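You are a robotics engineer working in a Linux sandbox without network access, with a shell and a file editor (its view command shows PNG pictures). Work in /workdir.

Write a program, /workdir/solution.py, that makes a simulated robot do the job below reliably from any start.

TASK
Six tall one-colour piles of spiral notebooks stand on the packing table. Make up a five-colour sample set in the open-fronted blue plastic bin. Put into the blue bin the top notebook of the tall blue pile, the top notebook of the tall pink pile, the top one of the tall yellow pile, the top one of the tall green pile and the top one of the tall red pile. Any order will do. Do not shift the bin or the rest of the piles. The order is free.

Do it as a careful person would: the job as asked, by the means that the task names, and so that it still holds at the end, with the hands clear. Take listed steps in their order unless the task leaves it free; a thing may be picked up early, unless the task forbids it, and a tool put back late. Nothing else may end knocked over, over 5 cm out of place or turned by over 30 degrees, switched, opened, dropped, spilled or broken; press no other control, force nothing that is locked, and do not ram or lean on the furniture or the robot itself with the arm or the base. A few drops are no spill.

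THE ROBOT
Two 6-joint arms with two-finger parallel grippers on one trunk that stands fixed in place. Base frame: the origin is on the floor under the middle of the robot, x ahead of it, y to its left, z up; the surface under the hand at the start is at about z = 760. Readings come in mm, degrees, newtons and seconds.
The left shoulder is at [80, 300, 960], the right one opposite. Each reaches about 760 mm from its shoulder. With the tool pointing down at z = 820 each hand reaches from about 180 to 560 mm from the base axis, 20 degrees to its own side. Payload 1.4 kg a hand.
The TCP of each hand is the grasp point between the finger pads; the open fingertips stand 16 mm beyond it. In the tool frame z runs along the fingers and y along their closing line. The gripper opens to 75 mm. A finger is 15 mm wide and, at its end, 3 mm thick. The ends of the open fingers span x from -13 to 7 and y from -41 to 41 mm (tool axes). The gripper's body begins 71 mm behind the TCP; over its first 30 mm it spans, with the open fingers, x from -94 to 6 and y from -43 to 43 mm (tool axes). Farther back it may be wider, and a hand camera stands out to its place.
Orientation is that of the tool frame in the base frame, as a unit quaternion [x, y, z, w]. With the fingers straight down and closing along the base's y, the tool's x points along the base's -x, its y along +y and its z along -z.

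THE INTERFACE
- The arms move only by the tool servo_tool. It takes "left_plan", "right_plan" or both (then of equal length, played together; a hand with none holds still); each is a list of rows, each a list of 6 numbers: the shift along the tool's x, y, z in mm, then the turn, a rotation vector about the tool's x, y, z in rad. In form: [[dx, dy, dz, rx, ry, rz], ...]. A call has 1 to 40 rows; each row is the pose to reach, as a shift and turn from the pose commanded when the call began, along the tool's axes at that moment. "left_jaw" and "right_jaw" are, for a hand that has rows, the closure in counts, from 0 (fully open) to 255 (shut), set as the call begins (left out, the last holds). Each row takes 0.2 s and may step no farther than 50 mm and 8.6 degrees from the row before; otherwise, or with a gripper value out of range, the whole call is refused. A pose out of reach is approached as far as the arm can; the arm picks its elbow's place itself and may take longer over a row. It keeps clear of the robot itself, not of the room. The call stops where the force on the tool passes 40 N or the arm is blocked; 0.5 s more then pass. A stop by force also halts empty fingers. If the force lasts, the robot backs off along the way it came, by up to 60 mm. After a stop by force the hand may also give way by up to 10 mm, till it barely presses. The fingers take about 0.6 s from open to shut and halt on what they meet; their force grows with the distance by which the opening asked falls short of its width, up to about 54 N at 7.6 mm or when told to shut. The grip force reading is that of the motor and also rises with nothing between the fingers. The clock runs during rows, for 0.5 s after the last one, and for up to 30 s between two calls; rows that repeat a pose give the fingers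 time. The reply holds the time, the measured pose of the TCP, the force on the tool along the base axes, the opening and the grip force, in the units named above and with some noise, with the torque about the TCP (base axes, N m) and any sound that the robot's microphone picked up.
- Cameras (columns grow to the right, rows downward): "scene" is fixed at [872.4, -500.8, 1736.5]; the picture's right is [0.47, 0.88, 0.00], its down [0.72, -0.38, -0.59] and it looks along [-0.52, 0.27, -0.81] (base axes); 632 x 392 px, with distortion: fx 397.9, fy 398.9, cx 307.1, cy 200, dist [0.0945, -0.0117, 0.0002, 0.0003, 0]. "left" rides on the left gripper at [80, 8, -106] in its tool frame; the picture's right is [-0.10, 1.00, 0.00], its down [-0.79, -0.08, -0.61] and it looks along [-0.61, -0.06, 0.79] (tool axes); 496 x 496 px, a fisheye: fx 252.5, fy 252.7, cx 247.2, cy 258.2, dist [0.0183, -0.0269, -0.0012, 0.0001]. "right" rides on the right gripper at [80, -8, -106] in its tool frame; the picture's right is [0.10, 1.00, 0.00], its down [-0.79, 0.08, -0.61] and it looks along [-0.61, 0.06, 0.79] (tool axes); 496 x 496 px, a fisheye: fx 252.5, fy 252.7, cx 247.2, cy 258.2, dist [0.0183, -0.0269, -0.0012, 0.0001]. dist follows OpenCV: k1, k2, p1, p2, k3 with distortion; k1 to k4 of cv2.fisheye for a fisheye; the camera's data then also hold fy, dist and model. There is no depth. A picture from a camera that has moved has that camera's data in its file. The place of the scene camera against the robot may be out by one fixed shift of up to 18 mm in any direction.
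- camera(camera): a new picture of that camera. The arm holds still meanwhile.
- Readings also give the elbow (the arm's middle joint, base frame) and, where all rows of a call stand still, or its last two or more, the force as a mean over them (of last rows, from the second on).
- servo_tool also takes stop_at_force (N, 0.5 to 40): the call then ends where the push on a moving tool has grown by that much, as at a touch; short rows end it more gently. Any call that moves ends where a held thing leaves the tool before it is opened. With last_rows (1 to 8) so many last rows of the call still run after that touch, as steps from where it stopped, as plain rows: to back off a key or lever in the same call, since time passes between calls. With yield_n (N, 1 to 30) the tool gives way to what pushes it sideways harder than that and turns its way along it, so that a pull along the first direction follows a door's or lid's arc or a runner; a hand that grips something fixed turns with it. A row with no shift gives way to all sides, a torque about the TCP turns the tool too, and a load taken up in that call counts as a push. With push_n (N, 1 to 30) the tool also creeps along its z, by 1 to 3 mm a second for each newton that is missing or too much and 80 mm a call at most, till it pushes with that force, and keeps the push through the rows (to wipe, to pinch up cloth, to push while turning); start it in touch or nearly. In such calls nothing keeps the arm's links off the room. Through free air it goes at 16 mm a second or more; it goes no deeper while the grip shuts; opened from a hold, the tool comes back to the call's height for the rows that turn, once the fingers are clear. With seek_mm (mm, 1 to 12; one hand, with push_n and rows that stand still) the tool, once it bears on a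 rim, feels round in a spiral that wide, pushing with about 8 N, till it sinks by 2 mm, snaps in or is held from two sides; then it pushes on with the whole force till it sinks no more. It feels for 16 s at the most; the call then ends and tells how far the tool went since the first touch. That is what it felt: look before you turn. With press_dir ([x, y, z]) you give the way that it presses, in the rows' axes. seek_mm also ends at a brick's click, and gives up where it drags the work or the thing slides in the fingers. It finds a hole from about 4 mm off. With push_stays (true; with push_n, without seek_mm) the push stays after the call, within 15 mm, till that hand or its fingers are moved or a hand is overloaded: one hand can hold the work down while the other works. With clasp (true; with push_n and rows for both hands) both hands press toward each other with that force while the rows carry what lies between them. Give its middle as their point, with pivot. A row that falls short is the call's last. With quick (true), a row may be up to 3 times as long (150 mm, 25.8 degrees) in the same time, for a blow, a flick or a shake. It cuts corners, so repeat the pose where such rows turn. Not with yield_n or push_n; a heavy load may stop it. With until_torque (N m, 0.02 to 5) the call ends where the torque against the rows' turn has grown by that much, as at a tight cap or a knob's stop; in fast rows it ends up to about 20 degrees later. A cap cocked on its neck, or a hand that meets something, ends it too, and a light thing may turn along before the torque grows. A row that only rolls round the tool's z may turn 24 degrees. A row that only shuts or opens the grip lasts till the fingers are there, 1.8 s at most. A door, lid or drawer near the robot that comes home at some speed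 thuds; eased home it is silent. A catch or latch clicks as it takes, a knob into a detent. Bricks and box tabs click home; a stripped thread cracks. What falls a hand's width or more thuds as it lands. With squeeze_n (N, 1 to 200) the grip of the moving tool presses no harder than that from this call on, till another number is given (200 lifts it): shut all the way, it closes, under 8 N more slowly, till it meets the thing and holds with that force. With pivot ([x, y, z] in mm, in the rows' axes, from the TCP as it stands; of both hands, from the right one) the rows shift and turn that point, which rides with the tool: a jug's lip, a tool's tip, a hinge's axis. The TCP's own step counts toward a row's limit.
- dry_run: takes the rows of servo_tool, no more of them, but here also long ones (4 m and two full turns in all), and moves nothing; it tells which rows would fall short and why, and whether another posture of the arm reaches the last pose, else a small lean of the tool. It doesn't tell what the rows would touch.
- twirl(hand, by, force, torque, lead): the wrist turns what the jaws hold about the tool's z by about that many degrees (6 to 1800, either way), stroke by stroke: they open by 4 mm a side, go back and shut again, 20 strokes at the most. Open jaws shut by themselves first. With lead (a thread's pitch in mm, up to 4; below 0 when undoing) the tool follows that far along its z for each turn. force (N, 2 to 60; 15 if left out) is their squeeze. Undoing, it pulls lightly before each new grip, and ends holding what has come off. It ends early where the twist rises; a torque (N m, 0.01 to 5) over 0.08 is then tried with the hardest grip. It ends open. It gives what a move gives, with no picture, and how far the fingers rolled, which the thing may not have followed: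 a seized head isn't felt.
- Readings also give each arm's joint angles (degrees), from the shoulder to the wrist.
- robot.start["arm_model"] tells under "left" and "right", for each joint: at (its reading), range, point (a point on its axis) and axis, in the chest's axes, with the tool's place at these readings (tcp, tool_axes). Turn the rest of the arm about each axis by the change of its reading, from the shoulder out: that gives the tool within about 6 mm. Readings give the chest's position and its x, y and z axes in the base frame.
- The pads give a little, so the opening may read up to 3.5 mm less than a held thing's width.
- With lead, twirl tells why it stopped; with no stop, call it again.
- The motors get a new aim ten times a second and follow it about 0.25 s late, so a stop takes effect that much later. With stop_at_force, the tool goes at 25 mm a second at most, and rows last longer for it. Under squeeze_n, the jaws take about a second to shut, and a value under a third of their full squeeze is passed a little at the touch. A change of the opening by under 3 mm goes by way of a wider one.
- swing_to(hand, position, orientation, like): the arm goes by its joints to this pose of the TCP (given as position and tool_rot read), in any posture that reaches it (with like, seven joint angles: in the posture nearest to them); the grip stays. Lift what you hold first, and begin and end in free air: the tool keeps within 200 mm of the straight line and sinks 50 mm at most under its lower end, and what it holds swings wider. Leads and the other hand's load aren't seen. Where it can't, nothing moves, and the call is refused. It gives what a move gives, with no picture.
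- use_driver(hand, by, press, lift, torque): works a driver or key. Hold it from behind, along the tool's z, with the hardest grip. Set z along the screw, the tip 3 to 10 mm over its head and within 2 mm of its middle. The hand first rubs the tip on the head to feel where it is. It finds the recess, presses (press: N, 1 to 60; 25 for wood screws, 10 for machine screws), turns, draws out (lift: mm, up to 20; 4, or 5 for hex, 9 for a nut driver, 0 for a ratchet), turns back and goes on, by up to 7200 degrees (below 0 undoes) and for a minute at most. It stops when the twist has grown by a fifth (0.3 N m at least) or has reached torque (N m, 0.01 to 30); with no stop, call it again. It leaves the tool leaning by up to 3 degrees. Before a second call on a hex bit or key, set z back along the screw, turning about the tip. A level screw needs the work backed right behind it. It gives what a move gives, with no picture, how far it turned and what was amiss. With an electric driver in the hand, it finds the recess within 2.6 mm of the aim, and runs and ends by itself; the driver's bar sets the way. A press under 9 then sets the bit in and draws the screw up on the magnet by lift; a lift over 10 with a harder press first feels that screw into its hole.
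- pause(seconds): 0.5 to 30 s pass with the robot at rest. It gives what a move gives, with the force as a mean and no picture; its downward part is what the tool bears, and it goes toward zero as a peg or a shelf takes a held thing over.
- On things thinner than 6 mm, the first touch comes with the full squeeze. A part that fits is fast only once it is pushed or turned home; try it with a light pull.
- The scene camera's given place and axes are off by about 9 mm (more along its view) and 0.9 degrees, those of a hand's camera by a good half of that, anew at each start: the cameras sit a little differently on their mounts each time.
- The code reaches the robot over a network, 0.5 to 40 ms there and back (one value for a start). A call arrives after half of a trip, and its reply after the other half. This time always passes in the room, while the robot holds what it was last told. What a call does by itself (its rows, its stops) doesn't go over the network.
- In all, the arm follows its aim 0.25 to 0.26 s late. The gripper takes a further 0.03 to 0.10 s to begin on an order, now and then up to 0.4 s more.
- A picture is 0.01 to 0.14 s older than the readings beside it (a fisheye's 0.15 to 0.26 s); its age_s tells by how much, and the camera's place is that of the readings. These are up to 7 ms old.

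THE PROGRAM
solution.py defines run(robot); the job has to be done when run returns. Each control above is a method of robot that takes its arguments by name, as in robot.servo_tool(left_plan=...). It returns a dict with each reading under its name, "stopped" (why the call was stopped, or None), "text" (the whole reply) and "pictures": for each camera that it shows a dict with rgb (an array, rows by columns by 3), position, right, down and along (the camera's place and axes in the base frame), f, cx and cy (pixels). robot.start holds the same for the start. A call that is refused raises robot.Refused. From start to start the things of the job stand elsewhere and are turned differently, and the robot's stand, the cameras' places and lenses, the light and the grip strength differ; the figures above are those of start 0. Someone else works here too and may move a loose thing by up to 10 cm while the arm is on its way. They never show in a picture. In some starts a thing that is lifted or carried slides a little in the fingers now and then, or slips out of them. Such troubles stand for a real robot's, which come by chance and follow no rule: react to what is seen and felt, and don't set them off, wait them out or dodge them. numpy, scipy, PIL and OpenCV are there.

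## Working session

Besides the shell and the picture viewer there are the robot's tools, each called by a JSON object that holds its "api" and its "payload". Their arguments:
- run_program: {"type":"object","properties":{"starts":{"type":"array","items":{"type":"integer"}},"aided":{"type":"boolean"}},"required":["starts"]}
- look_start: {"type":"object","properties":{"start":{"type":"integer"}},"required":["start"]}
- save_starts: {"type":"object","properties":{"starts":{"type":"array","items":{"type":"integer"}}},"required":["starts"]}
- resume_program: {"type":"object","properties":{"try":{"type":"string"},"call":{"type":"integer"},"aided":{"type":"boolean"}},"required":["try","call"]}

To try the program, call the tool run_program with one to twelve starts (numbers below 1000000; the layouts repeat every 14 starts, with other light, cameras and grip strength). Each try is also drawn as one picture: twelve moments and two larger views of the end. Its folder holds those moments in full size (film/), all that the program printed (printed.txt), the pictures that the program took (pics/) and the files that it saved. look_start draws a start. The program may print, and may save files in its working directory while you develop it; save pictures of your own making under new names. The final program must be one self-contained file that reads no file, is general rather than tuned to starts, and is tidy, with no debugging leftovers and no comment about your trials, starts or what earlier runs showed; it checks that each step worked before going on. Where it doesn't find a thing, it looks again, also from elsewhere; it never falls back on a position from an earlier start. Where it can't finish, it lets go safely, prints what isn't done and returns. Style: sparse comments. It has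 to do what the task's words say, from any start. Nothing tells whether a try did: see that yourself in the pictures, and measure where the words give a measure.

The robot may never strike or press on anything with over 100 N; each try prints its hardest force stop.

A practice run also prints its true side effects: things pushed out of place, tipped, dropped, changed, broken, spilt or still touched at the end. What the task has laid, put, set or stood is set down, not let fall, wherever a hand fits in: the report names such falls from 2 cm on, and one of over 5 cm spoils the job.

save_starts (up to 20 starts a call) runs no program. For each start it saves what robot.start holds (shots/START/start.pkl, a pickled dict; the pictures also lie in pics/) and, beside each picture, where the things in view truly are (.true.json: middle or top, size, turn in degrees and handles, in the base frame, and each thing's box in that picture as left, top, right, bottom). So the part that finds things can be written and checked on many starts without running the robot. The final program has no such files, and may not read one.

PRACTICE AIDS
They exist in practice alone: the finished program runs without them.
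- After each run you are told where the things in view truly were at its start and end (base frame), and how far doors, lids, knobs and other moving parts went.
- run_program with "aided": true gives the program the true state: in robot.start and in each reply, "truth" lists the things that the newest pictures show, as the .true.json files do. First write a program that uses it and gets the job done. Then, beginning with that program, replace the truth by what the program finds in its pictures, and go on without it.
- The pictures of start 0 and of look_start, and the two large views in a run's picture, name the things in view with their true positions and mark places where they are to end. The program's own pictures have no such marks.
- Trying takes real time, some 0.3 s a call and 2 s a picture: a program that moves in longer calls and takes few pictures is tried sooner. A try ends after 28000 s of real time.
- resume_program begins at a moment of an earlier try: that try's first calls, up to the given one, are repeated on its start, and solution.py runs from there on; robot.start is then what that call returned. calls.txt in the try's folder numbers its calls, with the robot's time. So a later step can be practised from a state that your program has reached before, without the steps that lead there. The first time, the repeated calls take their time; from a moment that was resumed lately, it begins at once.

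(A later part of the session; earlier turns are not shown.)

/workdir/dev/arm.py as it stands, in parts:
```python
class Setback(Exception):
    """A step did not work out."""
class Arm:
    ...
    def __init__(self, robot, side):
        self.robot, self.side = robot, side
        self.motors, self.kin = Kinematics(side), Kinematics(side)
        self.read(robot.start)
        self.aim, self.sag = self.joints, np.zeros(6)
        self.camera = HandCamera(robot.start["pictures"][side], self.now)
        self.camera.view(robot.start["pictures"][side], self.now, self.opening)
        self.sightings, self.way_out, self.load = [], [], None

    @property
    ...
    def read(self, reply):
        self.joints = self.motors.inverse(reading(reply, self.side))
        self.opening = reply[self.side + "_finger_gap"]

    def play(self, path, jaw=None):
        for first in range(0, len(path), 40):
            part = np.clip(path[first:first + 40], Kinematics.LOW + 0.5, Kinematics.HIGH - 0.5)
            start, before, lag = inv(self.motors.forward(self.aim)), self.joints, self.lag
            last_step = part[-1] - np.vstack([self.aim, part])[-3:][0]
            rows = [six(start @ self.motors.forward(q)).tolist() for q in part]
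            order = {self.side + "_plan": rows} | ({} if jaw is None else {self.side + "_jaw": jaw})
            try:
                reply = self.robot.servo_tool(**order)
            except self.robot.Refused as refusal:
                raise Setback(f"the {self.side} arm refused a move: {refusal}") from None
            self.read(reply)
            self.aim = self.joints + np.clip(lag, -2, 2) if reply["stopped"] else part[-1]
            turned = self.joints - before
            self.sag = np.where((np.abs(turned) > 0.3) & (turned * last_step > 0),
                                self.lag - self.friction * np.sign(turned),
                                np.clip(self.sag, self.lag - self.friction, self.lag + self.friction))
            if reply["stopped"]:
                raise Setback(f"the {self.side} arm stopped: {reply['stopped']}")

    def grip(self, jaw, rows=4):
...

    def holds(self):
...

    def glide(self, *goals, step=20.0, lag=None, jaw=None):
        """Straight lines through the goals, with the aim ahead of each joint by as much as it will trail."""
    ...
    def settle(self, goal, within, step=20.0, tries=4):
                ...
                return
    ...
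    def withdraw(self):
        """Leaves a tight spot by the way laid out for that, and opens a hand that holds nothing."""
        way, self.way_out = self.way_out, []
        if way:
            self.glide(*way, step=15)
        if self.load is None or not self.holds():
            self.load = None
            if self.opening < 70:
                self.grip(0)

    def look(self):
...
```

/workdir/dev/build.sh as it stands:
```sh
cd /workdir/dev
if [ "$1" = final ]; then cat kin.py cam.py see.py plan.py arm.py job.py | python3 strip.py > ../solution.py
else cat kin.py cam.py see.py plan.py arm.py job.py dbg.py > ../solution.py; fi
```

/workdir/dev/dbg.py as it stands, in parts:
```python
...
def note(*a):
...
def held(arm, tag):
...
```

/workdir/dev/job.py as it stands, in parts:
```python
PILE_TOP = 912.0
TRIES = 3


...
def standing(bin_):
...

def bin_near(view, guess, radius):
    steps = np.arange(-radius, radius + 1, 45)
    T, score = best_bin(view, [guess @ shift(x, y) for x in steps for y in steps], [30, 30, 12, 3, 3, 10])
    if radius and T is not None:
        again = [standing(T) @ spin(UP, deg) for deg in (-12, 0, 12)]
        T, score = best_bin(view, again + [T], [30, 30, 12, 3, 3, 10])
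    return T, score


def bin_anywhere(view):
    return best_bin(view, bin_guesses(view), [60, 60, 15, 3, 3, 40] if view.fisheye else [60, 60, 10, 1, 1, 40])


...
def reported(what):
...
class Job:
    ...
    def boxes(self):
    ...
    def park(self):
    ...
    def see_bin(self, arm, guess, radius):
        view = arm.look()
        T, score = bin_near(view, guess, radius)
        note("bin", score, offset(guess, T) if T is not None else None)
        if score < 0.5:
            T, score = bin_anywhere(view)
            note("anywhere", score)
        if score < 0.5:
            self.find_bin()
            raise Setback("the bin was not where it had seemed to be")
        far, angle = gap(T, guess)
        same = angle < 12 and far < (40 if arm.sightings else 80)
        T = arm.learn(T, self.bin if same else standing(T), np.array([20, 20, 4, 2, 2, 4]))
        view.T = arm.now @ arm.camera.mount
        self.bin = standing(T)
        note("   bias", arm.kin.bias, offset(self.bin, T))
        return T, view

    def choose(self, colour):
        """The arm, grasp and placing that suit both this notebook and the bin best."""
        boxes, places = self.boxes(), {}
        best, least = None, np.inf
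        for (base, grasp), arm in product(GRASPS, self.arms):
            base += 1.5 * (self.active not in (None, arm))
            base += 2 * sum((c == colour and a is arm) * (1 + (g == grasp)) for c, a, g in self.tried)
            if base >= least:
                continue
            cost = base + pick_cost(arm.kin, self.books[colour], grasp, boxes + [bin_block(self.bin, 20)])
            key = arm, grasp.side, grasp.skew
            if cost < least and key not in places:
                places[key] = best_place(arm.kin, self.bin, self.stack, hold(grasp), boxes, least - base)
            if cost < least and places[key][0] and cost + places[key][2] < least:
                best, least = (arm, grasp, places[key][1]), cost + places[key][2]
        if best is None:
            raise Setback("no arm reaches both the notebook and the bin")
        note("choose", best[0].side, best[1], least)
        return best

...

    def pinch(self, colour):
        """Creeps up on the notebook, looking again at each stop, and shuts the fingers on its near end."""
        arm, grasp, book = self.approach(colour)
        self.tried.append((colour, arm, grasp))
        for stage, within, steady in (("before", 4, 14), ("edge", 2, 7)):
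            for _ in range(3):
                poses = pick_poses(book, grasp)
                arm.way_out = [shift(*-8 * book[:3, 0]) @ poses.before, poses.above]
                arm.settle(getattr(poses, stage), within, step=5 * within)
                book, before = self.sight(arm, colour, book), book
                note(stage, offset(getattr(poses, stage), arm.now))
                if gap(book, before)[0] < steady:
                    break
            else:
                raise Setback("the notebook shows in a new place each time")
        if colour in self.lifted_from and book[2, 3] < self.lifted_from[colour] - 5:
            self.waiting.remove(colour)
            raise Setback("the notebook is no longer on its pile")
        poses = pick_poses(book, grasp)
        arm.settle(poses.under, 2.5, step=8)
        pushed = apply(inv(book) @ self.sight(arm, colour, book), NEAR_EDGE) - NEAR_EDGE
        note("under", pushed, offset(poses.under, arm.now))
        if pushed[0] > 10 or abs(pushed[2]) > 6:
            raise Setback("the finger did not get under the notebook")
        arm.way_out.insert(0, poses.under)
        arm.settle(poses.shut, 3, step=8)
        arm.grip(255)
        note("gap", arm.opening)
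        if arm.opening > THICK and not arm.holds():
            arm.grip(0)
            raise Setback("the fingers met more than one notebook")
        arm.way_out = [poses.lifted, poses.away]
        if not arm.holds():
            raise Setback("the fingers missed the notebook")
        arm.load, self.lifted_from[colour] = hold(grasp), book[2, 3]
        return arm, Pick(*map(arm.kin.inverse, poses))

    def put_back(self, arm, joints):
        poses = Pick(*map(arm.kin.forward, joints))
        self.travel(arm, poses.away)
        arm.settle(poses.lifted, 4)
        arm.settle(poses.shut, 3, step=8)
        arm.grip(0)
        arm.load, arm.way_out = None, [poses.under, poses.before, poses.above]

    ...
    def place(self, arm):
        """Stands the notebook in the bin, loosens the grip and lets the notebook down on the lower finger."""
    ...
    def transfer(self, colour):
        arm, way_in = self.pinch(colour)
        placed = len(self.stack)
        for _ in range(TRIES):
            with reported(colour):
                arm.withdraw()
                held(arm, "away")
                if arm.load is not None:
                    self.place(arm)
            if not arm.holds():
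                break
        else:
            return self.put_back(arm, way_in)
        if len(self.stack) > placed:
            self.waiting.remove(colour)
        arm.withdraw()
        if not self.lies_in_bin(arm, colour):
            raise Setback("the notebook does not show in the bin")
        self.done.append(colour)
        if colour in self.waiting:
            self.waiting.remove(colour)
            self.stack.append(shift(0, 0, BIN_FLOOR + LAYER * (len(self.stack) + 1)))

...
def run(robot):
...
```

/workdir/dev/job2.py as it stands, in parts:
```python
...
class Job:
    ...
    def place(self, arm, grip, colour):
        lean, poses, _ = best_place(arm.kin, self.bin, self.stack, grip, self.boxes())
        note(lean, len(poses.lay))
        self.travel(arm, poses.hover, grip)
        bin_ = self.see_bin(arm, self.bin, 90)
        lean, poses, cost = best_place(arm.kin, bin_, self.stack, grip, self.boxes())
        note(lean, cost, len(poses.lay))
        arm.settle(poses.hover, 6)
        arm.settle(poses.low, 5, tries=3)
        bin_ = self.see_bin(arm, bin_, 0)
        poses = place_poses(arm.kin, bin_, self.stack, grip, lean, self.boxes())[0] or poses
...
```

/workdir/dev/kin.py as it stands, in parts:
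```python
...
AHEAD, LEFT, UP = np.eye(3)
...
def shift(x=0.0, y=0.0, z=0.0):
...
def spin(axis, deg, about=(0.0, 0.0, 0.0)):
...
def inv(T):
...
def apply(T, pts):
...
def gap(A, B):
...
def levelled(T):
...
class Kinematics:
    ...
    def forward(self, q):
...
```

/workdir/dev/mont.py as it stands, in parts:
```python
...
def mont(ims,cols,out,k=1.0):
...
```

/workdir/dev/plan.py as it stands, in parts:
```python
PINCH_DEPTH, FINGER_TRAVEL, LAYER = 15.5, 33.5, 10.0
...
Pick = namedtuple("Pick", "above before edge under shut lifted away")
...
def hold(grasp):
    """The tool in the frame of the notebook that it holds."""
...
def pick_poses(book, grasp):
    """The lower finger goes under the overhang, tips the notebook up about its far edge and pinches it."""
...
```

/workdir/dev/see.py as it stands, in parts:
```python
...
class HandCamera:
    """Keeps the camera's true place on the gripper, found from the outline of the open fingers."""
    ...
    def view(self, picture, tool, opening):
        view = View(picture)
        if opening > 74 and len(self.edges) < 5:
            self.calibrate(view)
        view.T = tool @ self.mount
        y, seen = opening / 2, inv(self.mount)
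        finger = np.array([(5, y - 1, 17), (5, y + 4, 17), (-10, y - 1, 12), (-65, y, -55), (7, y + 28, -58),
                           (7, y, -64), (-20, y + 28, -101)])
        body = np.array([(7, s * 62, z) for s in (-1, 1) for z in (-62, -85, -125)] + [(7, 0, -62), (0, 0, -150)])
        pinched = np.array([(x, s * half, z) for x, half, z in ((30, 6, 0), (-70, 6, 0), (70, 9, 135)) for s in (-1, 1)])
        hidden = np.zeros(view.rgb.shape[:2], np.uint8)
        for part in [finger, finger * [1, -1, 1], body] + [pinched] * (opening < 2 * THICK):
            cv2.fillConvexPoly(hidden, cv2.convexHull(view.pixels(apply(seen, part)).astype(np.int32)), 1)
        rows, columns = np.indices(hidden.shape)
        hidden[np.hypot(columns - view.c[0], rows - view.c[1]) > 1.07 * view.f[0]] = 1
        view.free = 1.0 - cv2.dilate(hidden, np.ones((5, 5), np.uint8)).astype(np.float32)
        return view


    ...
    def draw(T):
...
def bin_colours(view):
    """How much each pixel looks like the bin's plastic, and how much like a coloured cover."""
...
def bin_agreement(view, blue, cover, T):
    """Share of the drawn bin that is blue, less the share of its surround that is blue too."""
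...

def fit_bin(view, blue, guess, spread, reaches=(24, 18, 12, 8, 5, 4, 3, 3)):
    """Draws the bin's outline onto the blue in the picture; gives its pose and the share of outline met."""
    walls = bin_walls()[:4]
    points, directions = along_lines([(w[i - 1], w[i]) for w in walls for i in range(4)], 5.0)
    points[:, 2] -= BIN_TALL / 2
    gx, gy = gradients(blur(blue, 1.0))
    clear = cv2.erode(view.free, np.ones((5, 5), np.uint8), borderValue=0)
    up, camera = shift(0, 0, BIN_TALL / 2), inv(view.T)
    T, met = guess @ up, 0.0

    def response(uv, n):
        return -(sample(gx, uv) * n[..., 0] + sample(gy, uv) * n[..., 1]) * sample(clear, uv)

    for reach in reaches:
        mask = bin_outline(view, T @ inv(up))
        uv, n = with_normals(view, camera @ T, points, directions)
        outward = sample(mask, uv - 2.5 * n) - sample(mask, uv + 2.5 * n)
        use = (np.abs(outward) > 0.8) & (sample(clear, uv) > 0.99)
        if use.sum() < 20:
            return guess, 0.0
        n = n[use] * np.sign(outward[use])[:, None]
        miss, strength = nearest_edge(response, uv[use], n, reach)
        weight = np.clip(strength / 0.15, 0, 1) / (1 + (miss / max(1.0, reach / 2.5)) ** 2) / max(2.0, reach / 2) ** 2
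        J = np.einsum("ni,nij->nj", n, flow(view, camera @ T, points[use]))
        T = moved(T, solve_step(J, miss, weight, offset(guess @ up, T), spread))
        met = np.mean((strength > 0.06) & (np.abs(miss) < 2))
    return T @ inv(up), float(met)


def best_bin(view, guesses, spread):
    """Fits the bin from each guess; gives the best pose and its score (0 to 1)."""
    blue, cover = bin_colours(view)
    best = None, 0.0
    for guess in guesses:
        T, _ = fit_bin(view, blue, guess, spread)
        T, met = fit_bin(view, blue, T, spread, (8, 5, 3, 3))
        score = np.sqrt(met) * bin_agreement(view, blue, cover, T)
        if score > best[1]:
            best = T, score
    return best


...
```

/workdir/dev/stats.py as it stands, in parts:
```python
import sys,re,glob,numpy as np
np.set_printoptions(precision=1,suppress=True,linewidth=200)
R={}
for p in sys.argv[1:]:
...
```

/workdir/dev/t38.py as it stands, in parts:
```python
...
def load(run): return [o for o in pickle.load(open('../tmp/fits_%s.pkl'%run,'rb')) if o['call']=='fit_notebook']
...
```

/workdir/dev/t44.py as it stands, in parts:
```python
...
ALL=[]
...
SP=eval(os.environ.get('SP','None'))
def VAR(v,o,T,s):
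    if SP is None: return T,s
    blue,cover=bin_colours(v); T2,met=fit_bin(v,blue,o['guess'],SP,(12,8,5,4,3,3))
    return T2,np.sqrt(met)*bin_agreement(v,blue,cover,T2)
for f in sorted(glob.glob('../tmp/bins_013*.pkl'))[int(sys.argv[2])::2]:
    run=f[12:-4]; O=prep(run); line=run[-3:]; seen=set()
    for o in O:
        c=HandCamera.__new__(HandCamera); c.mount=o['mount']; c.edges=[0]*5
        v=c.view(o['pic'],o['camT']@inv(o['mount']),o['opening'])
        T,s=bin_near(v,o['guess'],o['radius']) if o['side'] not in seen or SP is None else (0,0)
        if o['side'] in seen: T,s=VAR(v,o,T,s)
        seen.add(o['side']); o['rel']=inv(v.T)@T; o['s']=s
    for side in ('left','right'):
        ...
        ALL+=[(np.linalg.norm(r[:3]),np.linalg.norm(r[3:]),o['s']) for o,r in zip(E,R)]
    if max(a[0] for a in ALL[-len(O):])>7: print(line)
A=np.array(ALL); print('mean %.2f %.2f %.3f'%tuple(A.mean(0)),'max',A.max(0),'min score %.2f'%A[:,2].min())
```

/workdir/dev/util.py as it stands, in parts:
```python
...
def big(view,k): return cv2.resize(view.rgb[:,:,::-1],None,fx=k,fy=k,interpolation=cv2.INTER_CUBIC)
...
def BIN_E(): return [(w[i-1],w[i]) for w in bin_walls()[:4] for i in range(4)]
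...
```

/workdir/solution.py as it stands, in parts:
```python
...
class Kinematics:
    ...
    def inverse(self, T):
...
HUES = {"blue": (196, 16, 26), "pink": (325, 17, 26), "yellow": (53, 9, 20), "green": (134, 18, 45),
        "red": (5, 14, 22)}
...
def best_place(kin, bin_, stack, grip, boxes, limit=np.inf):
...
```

```bash
cd /workdir/dev; python3 - <<'E'
s=open('t44.py').read()
a=s.index("def VAR"); b=s.index("for f in sorted(glob")
s=s[:a]+"""def VAR(v,o,T,s):
    g=last['T'] if o['radius']==0 else standing(last['T'])
    steps=np.arange(-o['radius'],o['radius']+1,45)
    blue,cover=bin_colours(v)
    if o['radius']==0: T,met=fit_bin(v,blue,g,SP[1],(12,8,5,4,3,3)); return T,np.sqrt(met)*bin_agreement(v,blue,cover,T)
    T,s=best_bin(v,[g@shift(x,y) for x in steps for y in steps],SP[0])
    return T,s
last={}
"""+s[b:]
s=s.replace("seen.add(o['side']);","seen.add(o['side']); last['T']=T;")
s=s.replace("if max(a[0] for a in ALL[-len(O):])>7","if max(a[0] for a in ALL[-len(O):])>6")
open('t44.py','w').write(s)
E
for sp in "[[20,20,5,0.7,0.7,5],[3,3,3,0.7,0.7,1]]" "[[20,20,3,0.4,0.4,5],[2,2,2,0.4,0.4,0.7]]"; do export SP=$sp; echo $sp; (python3 t44.py see.py 0 > /tmp/a.txt & python3 t44.py see.py 1 > /tmp/b.txt; wait); cat /tmp/a.txt /tmp/b.txt; done
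```

```text
[[20,20,5,0.7,0.7,5],[3,3,3,0.7,0.7,1]]
111 ||84:5/3 86:2/1 77*2/1 82:2/1 87:1/1 82*2/1 81:2/1 85:1/0 77*1/1 77:1/0 81:1/1 73*3/1 68:6/1 84:3/1 73*1/1 80:2/1
mean 1.64 0.72 0.856 max [6.  3.4 1. ] min score 0.68
112 ||76:22/7 91:1/1 79*13/1 68:17/1 87:1/1 66*2/3 84*3/1 78:2/1 78:4/0 84*1/1 69:13/1 84:4/0 83*2/1 70:12/2 77:2/1 70*1/1 71:2/1
mean 2.83 0.86 0.836 max [22.2  6.7  1. ] min score 0.66
[[20,20,3,0.4,0.4,5],[2,2,2,0.4,0.4,0.7]]
mean 1.60 0.59 0.854 max [5.4 3.5 1. ] min score 0.68
112 ||76:23/7 87:1/2 75*12/1 66:18/1 88:1/1 63*1/3 85*1/0 78:2/1 78:4/0 84*1/1 69:13/0 83:4/0 82*2/1 68:8/1 76:2/1 71*1/1 71:2/1
114 ||81:4/3 88:1/1 62*8/1 86:0/0 85:1/0 75*2/0 79:1/0 84:1/0 73*1/0 76:3/0 82:1/0 74*1/0 75:1/0 80:1/0 72*2/0 75:1/0
mean 2.69 0.69 0.831 max [23.   6.5  1. ] min score 0.63
```

```bash
cd /workdir/dev; cat > t46.py <<'E'
__name__='x'; import sys
exec(open('t23.py').read())
O=pickle.load(open('../tmp/bprep_013_start112.pkl','rb')); ims=[]
for n in (0,2,3):
    o=O[n]; c=HandCamera.__new__(HandCamera); c.mount=o['mount']; c.edges=[0]*5
    v=c.view(o['pic'],o['camT']@inv(o['mount']),o['opening'])
    im=(255*(big(v,2)/255.)**0.6).astype(np.uint8); C=v.T@pickle.load(open('../tmp/cons_013_start112.pkl','rb'))[n]; draw(im,v,C,BIN_E(),(0,255,0),2)
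    ims+=[im[150:800,:640]]
    if n==3: print(v.rgb[300,0:40:3])
mont(ims,3,'/tmp/m.png',0.9)
E
python3 t46.py
```

```text
[[62 61 59]
 [65 64 63]
 [59 57 57]
 [60 59 58]
 [63 61 61]
 [64 61 60]
 [64 63 61]
 [63 62 61]
 [67 66 67]
 [67 66 67]
 [68 66 74]
 [71 72 78]
 [74 73 81]
 [69 70 80]]
```

View /tmp/m.png

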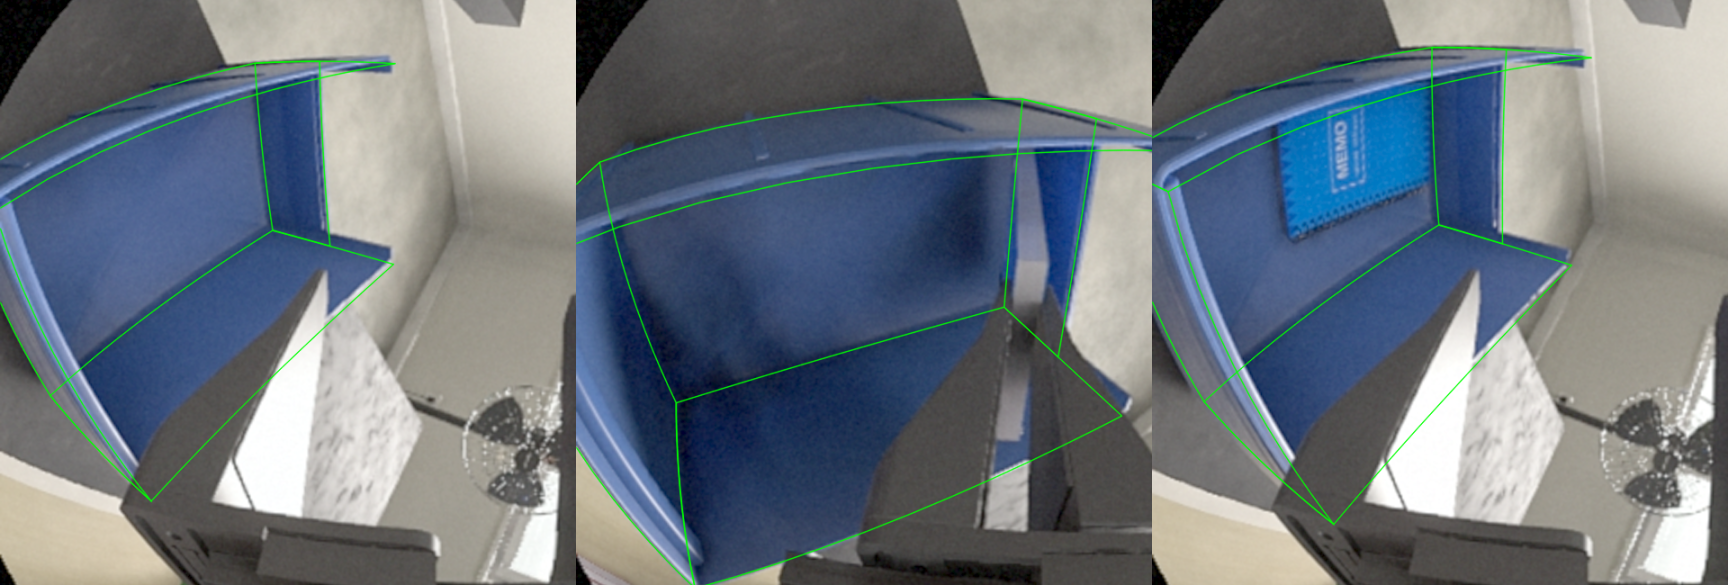

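```bash
cd /workdir/dev; python3 - <<'E'
s=open('job.py').read()
a=s.index("def bin_near"); b=s.index("def bin_anywhere")
s=s[:a]+'''def bin_near(view, guess, radius, spread):
    steps = np.arange(-radius, radius + 1, 45)
    T, score = best_bin(view, [guess @ shift(x, y) for x in steps for y in steps], spread)
    if radius and T is not None:
        T, score = best_bin(view, [standing(T) @ spin(UP, deg) for deg in (-12, 0, 12)], spread)
    return T, score


'''+s[b:]
s=s.replace("T, score = bin_near(view, guess, radius)","T, score = bin_near(view, guess, radius, [10, 10, 3, 0.6, 0.6, 4] if arm.sightings else [30, 30, 12, 3, 3, 10])")
open('job.py','w').write(s)
s=open('t44.py').read()
a=s.index("def VAR"); b=s.index("last={}")
s=s[:a]+"""def VAR(v,o,T,s):
    g=last['T'] if o['radius']==0 else standing(last['T'])
    if os.environ.get('PERT'):
        a=np.random.rand()*6.28; d=(20 if o['radius']==0 else o['radius']); g=g@shift(d*np.cos(a),d*np.sin(a))@spin(UP,np.random.uniform(-1,1)*d/6)
    return bin_near(v,g,o['radius'],SP)
"""+s[b:]
s=s.replace("bin_near(v,o['guess'],o['radius']) if","bin_near(v,o['guess'],o['radius'],[30,30,12,3,3,10]) if")
open('t44.py','w').write(s)
E
for p in "" 1; do export PERT=$p SP="[10,10,3,0.6,0.6,4]"; (python3 t44.py see.py 0 > /tmp/a.txt & python3 t44.py see.py 1 > /tmp/b.txt; wait); cat /tmp/a.txt /tmp/b.txt; done
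```

```text
mean 1.62 0.69 0.856 max [5.8 3.4 1. ] min score 0.68
112 ||76:21/7 90:1/2 87*2/2 65:16/3 87:2/1 71*11/4 89*18/2 78:2/1 78:5/0 85*0/1 69:11/1 83:4/1 83*3/1 69:11/3 77:2/1 71*2/1 72:2/1
mean 2.95 0.90 0.838 max [21.4  6.9  1. ] min score 0.66
mean 1.63 0.69 0.856 max [5.9 3.4 1. ] min score 0.68
112 ||76:21/7 90:2/2 42*30/2 66:14/1 87:2/1 70*11/4 90*19/2 78:2/2 78:5/0 85*2/1 69:10/1 83:5/1 83*2/1 69:8/1 77:2/1 70*3/3 72:2/1
mean 3.23 0.89 0.833 max [30.2  7.   1. ] min score 0.43
```

```bash
cd /workdir/dev; python3 - <<'E'
s=open('t44.py').read()
s=s.replace("    return bin_near(v,g,o['radius'],SP)\n","""    if o['radius']: return bin_near(v,g,o['radius'],SP)
    blue,cover=bin_colours(v); T,met=fit_bin(v,blue,g,[3,3,2,0.5,0.5,1],(8,5,4,3,3)); a=T,np.sqrt(met)*bin_agreement(v,blue,cover,T)
    b=bin_near(v,g,0,SP)
    if gap(a[0],b[0])[0]>6: print('%s %.2f %.2f %.0f;'%(run[-3:],a[1],b[1],gap(a[0],b[0])[0]),end=' ')
    return a if a[1]>b[1]-0.1 else b
""")
open('t44.py','w').write(s)
E
for p in "" 1; do export PERT=$p SP="[10,10,3,0.6,0.6,4]"; (python3 t44.py see.py 0 > /tmp/a.txt & python3 t44.py see.py 1 > /tmp/b.txt; wait); cat /tmp/a.txt /tmp/b.txt; done
```

```text
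mean 1.60 0.68 0.855 max [5.9 3.4 1. ] min score 0.68
112 0.71 0.88 12; 112 0.63 0.72 11; 112 0.83 0.82 7; 112 ||76:23/7 90:0/1 87*3/2 65:18/3 87:1/1 63*1/3 83*2/0 78:2/1 79:4/0 84*1/1 69:13/1 83:4/0 82*2/1 69:12/3 77:3/1 71*2/1 72:2/1
mean 2.68 0.83 0.835 max [22.8  6.6  1. ] min score 0.63
101 0.22 0.90 19; 101 0.54 0.94 16; 101 0.49 0.90 18; 101 0.32 0.88 16; 101 0.57 0.84 9; 104 0.24 0.95 20; 104 0.46 0.88 18; 104 0.23 0.90 19; 104 0.28 0.89 16; 104 0.17 0.83 17; 106 0.33 0.95 20; 106 0.19 0.93 19; 106 0.27 0.89 20; 106 0.25 0.88 16; 106 0.19 0.83 19; 108 0.53 0.79 16; 108 0.04 0.91 21; 108 0.51 0.86 15; 108 0.05 0.87 19; 108 0.29 0.82 18; 111 0.22 0.81 18; 111 0.27 0.82 19; 111 0.32 0.75 12; 111 0.52 0.74 11; 111 0.40 0.73 12; 113 0.31 0.92 17; 113 0.68 0.92 8; 113 0.06 0.85 20; 113 0.08 0.82 21; 113 0.30 0.72 11; mean 1.63 0.69 0.856 max [5.8 3.5 1. ] min score 0.68
103 0.47 0.95 18; 103 0.24 0.92 22; 103 0.49 0.85 12; 103 0.44 0.85 10; 103 0.40 0.85 20; 105 0.27 0.89 11; 105 0.49 0.92 22; 105 0.16 0.86 24; 105 0.47 0.87 21; 105 0.34 0.86 15; 107 0.50 0.93 16; 107 0.24 0.91 19; 107 0.40 0.90 11; 107 0.15 0.85 20; 107 0.36 0.74 14; 110 0.22 0.93 19; 110 0.22 0.93 20; 110 0.19 0.89 21; 110 0.51 0.81 14; 110 0.54 0.74 9; 112 0.23 0.83 28; 112 0.15 0.71 26; 112 0.43 0.75 22; 112 0.35 0.85 19; 112 0.16 0.84 21; 112 0.32 0.71 14; 112 ||76:22/7 90:1/2 82*3/1 65:17/3 87:2/1 70*11/4 75*10/2 79:2/1 78:5/0 84*2/1 69:12/1 83:5/1 83*3/1 69:11/3 77:3/1 71*2/1 72:2/1
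114 0.46 0.59 13; 114 0.37 0.76 25; 114 0.32 0.74 20; 114 0.42 0.75 14; 114 0.55 0.73 9; 114 ||81:5/3 89:1/1 59*6/4 84:0/1 84:0/0 75*1/0 80:1/0 84:1/0 73*2/0 76:2/0 81:1/0 75*2/1 76:1/1 79:1/0 73*2/1 75:1/1
mean 2.97 0.93 0.834 max [21.5  6.9  1. ] min score 0.59
```

```bash
cd /workdir/dev; python3 - <<'E'
s=open('see.py').read()
s=s.replace("def fit_bin(view, blue, guess, spread, reaches=(24, 18, 12, 8, 5, 4, 3, 3)):","def fit_bin(view, blue, guess, spread, reaches):")
s=s.replace('''def best_bin(view, guesses, spread):''','''def best_bin(view, guesses, spread, rough=(24, 18, 12, 8, 5, 4, 3, 3)):''')
s=s.replace('''        T, _ = fit_bin(view, blue, guess, spread)
        T, met = fit_bin(view, blue, T, spread, (8, 5, 3, 3))''','''        T, _ = fit_bin(view, blue, guess, spread, rough)
        T, met = fit_bin(view, blue, T, spread, (8, 5, 4, 3, 3))''')
open('see.py','w').write(s)
s=open('job.py').read()
a=s.index("def bin_near"); b=s.index("def bin_anywhere")
s=s[:a]+'''def bin_near(view, guess, radius, spread):
    """The bin within this radius; it counts as unmoved unless another place fits clearly better."""
    steps = np.arange(-radius, radius + 1, 45)
    T, score = best_bin(view, [guess @ shift(x, y) for x in steps for y in steps], spread)
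    if radius and T is not None:
        T, score = best_bin(view, [standing(T) @ spin(UP, deg) for deg in (-12, 0, 12)], spread)
    unmoved = best_bin(view, [guess], [3, 3, 2, 0.5, 0.5, 1], rough=())
    return unmoved if unmoved[1] > max(0.6, score - 0.08) else (T, score)


'''+s[b:]
open('job.py','w').write(s)
s=open('t44.py').read()
a=s.index("    if o['radius']: return bin_near"); b=s.index("last={}")
s=s[:a]+"    return bin_near(v,g,o['radius'],SP)\n"+s[b:]
open('t44.py','w').write(s)
E
for p in ""; do export PERT=$p SP="[10,10,3,0.6,0.6,4]"; (python3 t44.py see.py 0 > /tmp/a.txt & python3 t44.py see.py 1 > /tmp/b.txt; wait); cat /tmp/a.txt /tmp/b.txt; done
```

```text
mean 1.50 0.58 0.852 max [5.3 3.6 1. ] min score 0.68
112 ||76:23/7 90:0/1 87*4/2 60:2/3 88:1/1 63*1/3 82*1/1 72:5/0 75:3/0 85*1/1 66:3/0 77:2/0 83*2/1 67:3/0 76:3/0 71*2/0 71:2/0
mean 2.18 0.73 0.829 max [23.3  6.5  1. ] min score 0.60
```

```bash
cd /workdir/dev; cp job.py job3.py; cp arm.py arm3.py; python3 - <<'E'
s=open('arm.py').read()
s=s.replace('''            start, before, lag = inv(self.motors.forward(self.aim)), self.joints, self.lag
''','''            start, before = inv(self.motors.forward(self.aim)), self.joints
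''')
s=s.replace('''self.aim = self.joints + np.clip(lag, -2, 2) if reply["stopped"] else part[-1]''','''self.aim = self.joints if reply["stopped"] else part[-1]''')
open('arm.py','w').write(s)
s=open('job.py').read()
s=s.replace('''        if colour in self.lifted_from and book[2, 3] < self.lifted_from[colour] - 5:
            self.waiting.remove(colour)
''','''        if self.one_layer_down(colour, book):
            self.waiting.remove(colour)
''')
s=s.replace('''        poses = pick_poses(book, grasp)
        arm.settle(poses.under, 2.5, step=8)
''','''        poses, sighting = pick_poses(book, grasp), (arm, arm.joints, inv(arm.now) @ book)
        arm.settle(poses.under, 2.5, step=8)
''')
s=s.replace('''        arm.load, self.lifted_from[colour] = hold(grasp), book[2, 3]
        return arm, Pick(*map(arm.kin.inverse, poses))
''','''        self.tried.pop()
        arm.load, self.lifted_from[colour] = hold(grasp), sighting
        return arm, Pick(*map(arm.kin.inverse, poses))

    def lift(self, colour):
        for _ in range(LIFTS):
            arm, way_in = self.pinch(colour)
            with reported(colour):
                arm.withdraw()
            held(arm, "away")
            if arm.holds():
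                return arm, way_in
        raise Setback("the notebook keeps slipping out of the fingers")
''')
s=s.replace('''    def pinch(self, colour):''','''    def one_layer_down(self, colour, book):
        """Whether this is the notebook that lay under one that has been lifted and lost."""
        if colour not in self.lifted_from:
            return False
        arm, joints, relative = self.lifted_from[colour]
        ahead, _, above = apply(inv(levelled(arm.kin.forward(joints) @ relative)), book[:3, 3])
        note("again", ahead, above)
        return above < -LAYER / 2 and ahead > 0

    def pinch(self, colour):''')
s=s.replace('''        arm, way_in = self.pinch(colour)
        placed = len(self.stack)
        for _ in range(TRIES):
            with reported(colour):
                arm.withdraw()
                held(arm, "away")
                if arm.load is not None:
                    self.place(arm)
            if not arm.holds():
''','''        arm, way_in = self.lift(colour)
        placed = len(self.stack)
        for _ in range(TRIES):
            with reported(colour):
                self.place(arm)
            if not arm.holds():
''')
s=s.replace("TRIES = 3\n","TRIES, LIFTS = 3, 4\n")
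open('job.py','w').write(s)
E
sed -n '/def placing/,$p' job.py
```

```text
    def placing(self, arm, bin_):
        lean, poses, cost = best_place(arm.kin, bin_, self.stack, arm.load, self.boxes())
        if poses is None:
            raise Setback("this hand does not get into the bin")
        note(lean, cost, len(poses.lay))
        return lean, poses

    def place(self, arm):
        """Stands the notebook in the bin, loosens the grip and lets the notebook down on the lower finger."""
        self.travel(arm, self.placing(arm, self.bin)[1].hover)
        bin_, _ = self.see_bin(arm, self.bin, 90)
        lean, poses = self.placing(arm, bin_)
        if gap(arm.now, poses.hover)[0] > 45:
            self.travel(arm, poses.hover)
            bin_, _ = self.see_bin(arm, bin_, 0)
            poses = place_poses(arm.kin, bin_, self.stack, arm.load, lean, self.boxes())[0] or poses
        arm.settle(poses.hover, 6)
        self.hover, arm.way_out = poses.hover, [poses.hover]
        arm.settle(poses.low, 5)
        close, _ = self.see_bin(arm, bin_, 0)
        if gap(close, bin_)[0] > 25:
            raise Setback("the bin has moved")
        poses = place_poses(arm.kin, close, self.stack, arm.load, lean, self.boxes())[0] or poses
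        arm.way_out.insert(0, poses.low)
        arm.settle(shift(0, 0, 16) @ poses.down, 3, step=10)
        arm.glide(shift(0, 0, 6) @ poses.down, step=4)
        if not arm.holds():
            raise Setback("the notebook has left the fingers")
        lag, sag = arm.lag, arm.sag
        with reported("setting down"):
            arm.glide(poses.deepest, step=3)
        note("deepest", (arm.now - poses.down)[:3, 3], poses.lying[2, 3] + 750)
        held(arm, "down")
        arm.sag = sag
        arm.glide(poses.loose, step=4, lag=lag, jaw=200)
        arm.load, arm.way_out = None, poses.out
        self.stack.append(shift(15 * lean.way) @ poses.lying)
        arm.grip(0, 3)
        if poses.lay:
            arm.glide(*poses.lay, step=8)
            note("laid", offset(poses.lay[-1], arm.now))

    def lies_in_bin(self, arm, colour):
        for rise in (0, 40, 80):
            with reported("looking into the bin"):
                if gap(arm.now, shift(0, 0, rise) @ self.hover)[0] > 25:
                    self.travel(arm, shift(0, 0, rise) @ self.hover)
                bin_, view = self.see_bin(arm, self.bin, 45)
                note("area", area_in_bin(view, colour, bin_))
                if area_in_bin(view, colour, bin_) > 25:
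                    return True
        return False

    def transfer(self, colour):
        arm, way_in = self.lift(colour)
        placed = len(self.stack)
        for _ in range(TRIES):
            with reported(colour):
                self.place(arm)
            if not arm.holds():
                break
        else:
            return self.put_back(arm, way_in)
        if len(self.stack) > placed:
            self.waiting.remove(colour)
        arm.withdraw()
        if not self.lies_in_bin(arm, colour):
            raise Setback("the notebook does not show in the bin")
        self.done.append(colour)
        if colour in self.waiting:
            self.waiting.remove(colour)
            self.stack.append(shift(0, 0, BIN_FLOOR + LAYER * (len(self.stack) + 1)))

    def work(self):
        tries = dict.fromkeys(HUES, 0)
        while any(tries[colour] < TRIES for colour in self.waiting):
            colour = min(self.waiting, key=lambda c: (tries[c], c not in self.books))
            tries[colour] += 1
            with reported(colour):
                self.transfer(colour)


def run(robot):
    job = Job(robot)
    with reported("surveying"):
        job.survey()
    job.work()
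    with reported("parking"):
        job.park()
    missing = [colour for colour in HUES if colour not in job.done]
    print("Not seen in the bin: " + ", ".join(missing) if missing else "All five notebooks lie in the bin.")
```

```bash
cd /workdir/dev; python3 - <<'E'
s=open('arm.py').read()
s=s.replace('''                raise Setback(f"the {self.side} arm stopped: {reply['stopped']}")
''','''                raise Setback(f"the {self.side} arm {reply['stopped']}")
            if self.load is not None and jaw is None and not self.holds():
                self.load = None
                raise Setback("the notebook has left the fingers")
''')
s=s.replace('''        self.sightings, self.way_out, self.load = [], [], None
''','''        self.sightings, self.way_out = [], []
        self.load, self.way_in = None, None
''')
s=s.replace('''        way, self.way_out = self.way_out, []
        if way:
            self.glide(*way, step=15)
        if self.load is None or not self.holds():
            self.load = None
            if self.opening < 70:
                self.grip(0)
''','''        way, self.way_out = self.way_out, []
        if not self.holds():
            self.load = None
        if way:
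            self.glide(*way, step=15)
        if self.load is None and self.opening < 70:
            self.grip(0)
''')
open('arm.py','w').write(s)
s=open('job.py').read()
s=s.replace('''        arm.load, self.lifted_from[colour] = hold(grasp), sighting
        return arm, Pick(*map(arm.kin.inverse, poses))
''','''        self.lifted_from[colour] = sighting
        arm.load, arm.way_in = hold(grasp), [arm.kin.inverse(T) for T in poses]
        return arm
''')
s=s.replace('''            arm, way_in = self.pinch(colour)
            with''','''            arm = self.pinch(colour)
            with''').replace("                return arm, way_in\n","                return arm\n")
s=s.replace('''    def put_back(self, arm, joints):
        poses = Pick(*map(arm.kin.forward, joints))''','''    def put_back(self, arm):
        poses = Pick(*map(arm.kin.forward, arm.way_in))''')
s=s.replace("        arm, way_in = self.lift(colour)","        arm = self.lift(colour)").replace("return self.put_back(arm, way_in)","return self.put_back(arm)")
s=s.replace('''        lean, poses, cost = best_place(arm.kin, bin_, self.stack, arm.load, self.boxes())''','''        lean, poses, _ = best_place(arm.kin, bin_, self.stack, arm.load, self.boxes())''').replace("note(lean, cost, len(poses.lay))","note(lean, len(poses.lay))")
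s=s.replace('''        if not arm.holds():
            raise Setback("the notebook has left the fingers")
        lag, sag''','''        lag, sag''')
s=s.replace('''            if base >= least:
                continue
            cost = base + pick_cost''','''            if base >= least or arm.holds():
                continue
            cost = base + pick_cost''')
s=s.replace('''                self.transfer(colour)


def run''','''                self.transfer(colour)

    def finish(self):
        for arm in self.arms:
            if arm.holds():
                with reported("putting back"):
                    self.put_back(arm)
        with reported("parking"):
            self.park()
        missing = [colour for colour in HUES if colour not in self.done]
        print("Not seen in the bin: " + ", ".join(missing) if missing else "All five notebooks lie in the bin.")


def run''')
s=s[:s.index('''    with reported("parking"):
        job.park()''')]+"    job.finish()\n"
open('job.py','w').write(s)
open('strip.py','w').write('''import sys,re
sys.stdout.write(''.join(l for l in sys.stdin if not re.match(r'\\s*(note|held)\\(',l)))
''')
E
sh build.sh final; python3 -c "import ast;ast.parse(open('../solution.py').read())"; awk 'length>120{print FILENAME": "FNR}' ../solution.py; wc ../solution.py; sed -n '/def pinch/,/def placing/p' job.py
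```

```text
../solution.py: 295
 1229  7217 55312 ../solution.py
    def pinch(self, colour):
        """Creeps up on the notebook, looking again at each stop, and shuts the fingers on its near end."""
        arm, grasp, book = self.approach(colour)
        self.tried.append((colour, arm, grasp))
        for stage, within, steady in (("before", 4, 14), ("edge", 2, 7)):
            for _ in range(3):
                poses = pick_poses(book, grasp)
                arm.way_out = [shift(*-8 * book[:3, 0]) @ poses.before, poses.above]
                arm.settle(getattr(poses, stage), within, step=5 * within)
                book, before = self.sight(arm, colour, book), book
                note(stage, offset(getattr(poses, stage), arm.now))
                if gap(book, before)[0] < steady:
                    break
            else:
                raise Setback("the notebook shows in a new place each time")
        if self.one_layer_down(colour, book):
            self.waiting.remove(colour)
            raise Setback("the notebook is no longer on its pile")
        poses, sighting = pick_poses(book, grasp), (arm, arm.joints, inv(arm.now) @ book)
        arm.settle(poses.under, 2.5, step=8)
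        pushed = apply(inv(book) @ self.sight(arm, colour, book), NEAR_EDGE) - NEAR_EDGE
        note("under", pushed, offset(poses.under, arm.now))
        if pushed[0] > 10 or abs(pushed[2]) > 6:
            raise Setback("the finger did not get under the notebook")
        arm.way_out.insert(0, poses.under)
        arm.settle(poses.shut, 3, step=8)
        arm.grip(255)
        note("gap", arm.opening)
        if arm.opening > THICK and not arm.holds():
            arm.grip(0)
            raise Setback("the fingers met more than one notebook")
        arm.way_out = [poses.lifted, poses.away]
        if not arm.holds():
            raise Setback("the fingers missed the notebook")
        self.tried.pop()
        self.lifted_from[colour] = sighting
        arm.load, arm.way_in = hold(grasp), [arm.kin.inverse(T) for T in poses]
        return arm

    def lift(self, colour):
        for _ in range(LIFTS):
            arm = self.pinch(colour)
            with reported(colour):
                arm.withdraw()
            held(arm, "away")
            if arm.holds():
                return arm
        raise Setback("the notebook keeps slipping out of the fingers")

    def put_back(self, arm):
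        poses = Pick(*map(arm.kin.forward, arm.way_in))
        self.travel(arm, poses.away)
        arm.settle(poses.lifted, 4)
        arm.settle(poses.shut, 3, step=8)
        arm.grip(0)
        arm.load, arm.way_out = None, [poses.under, poses.before, poses.above]

    def placing(self, arm, bin_):
```

```bash
cd /workdir/dev; python3 - <<'E'
s=open('see.py').read()
s=s.replace('''        pinched = np.array([(x, s * half, z) for x, half, z in ((30, 6, 0), (-70, 6, 0), (70, 9, 135)) for s in (-1, 1)])
''','''        pinched = np.array([(30, 6, 0), (30, -6, 0), (-70, 6, 0), (-70, -6, 0), (70, 9, 135), (70, -9, 135)])
''')
open('see.py','w').write(s)
E
sh build.sh
```

```text
(no output)
```

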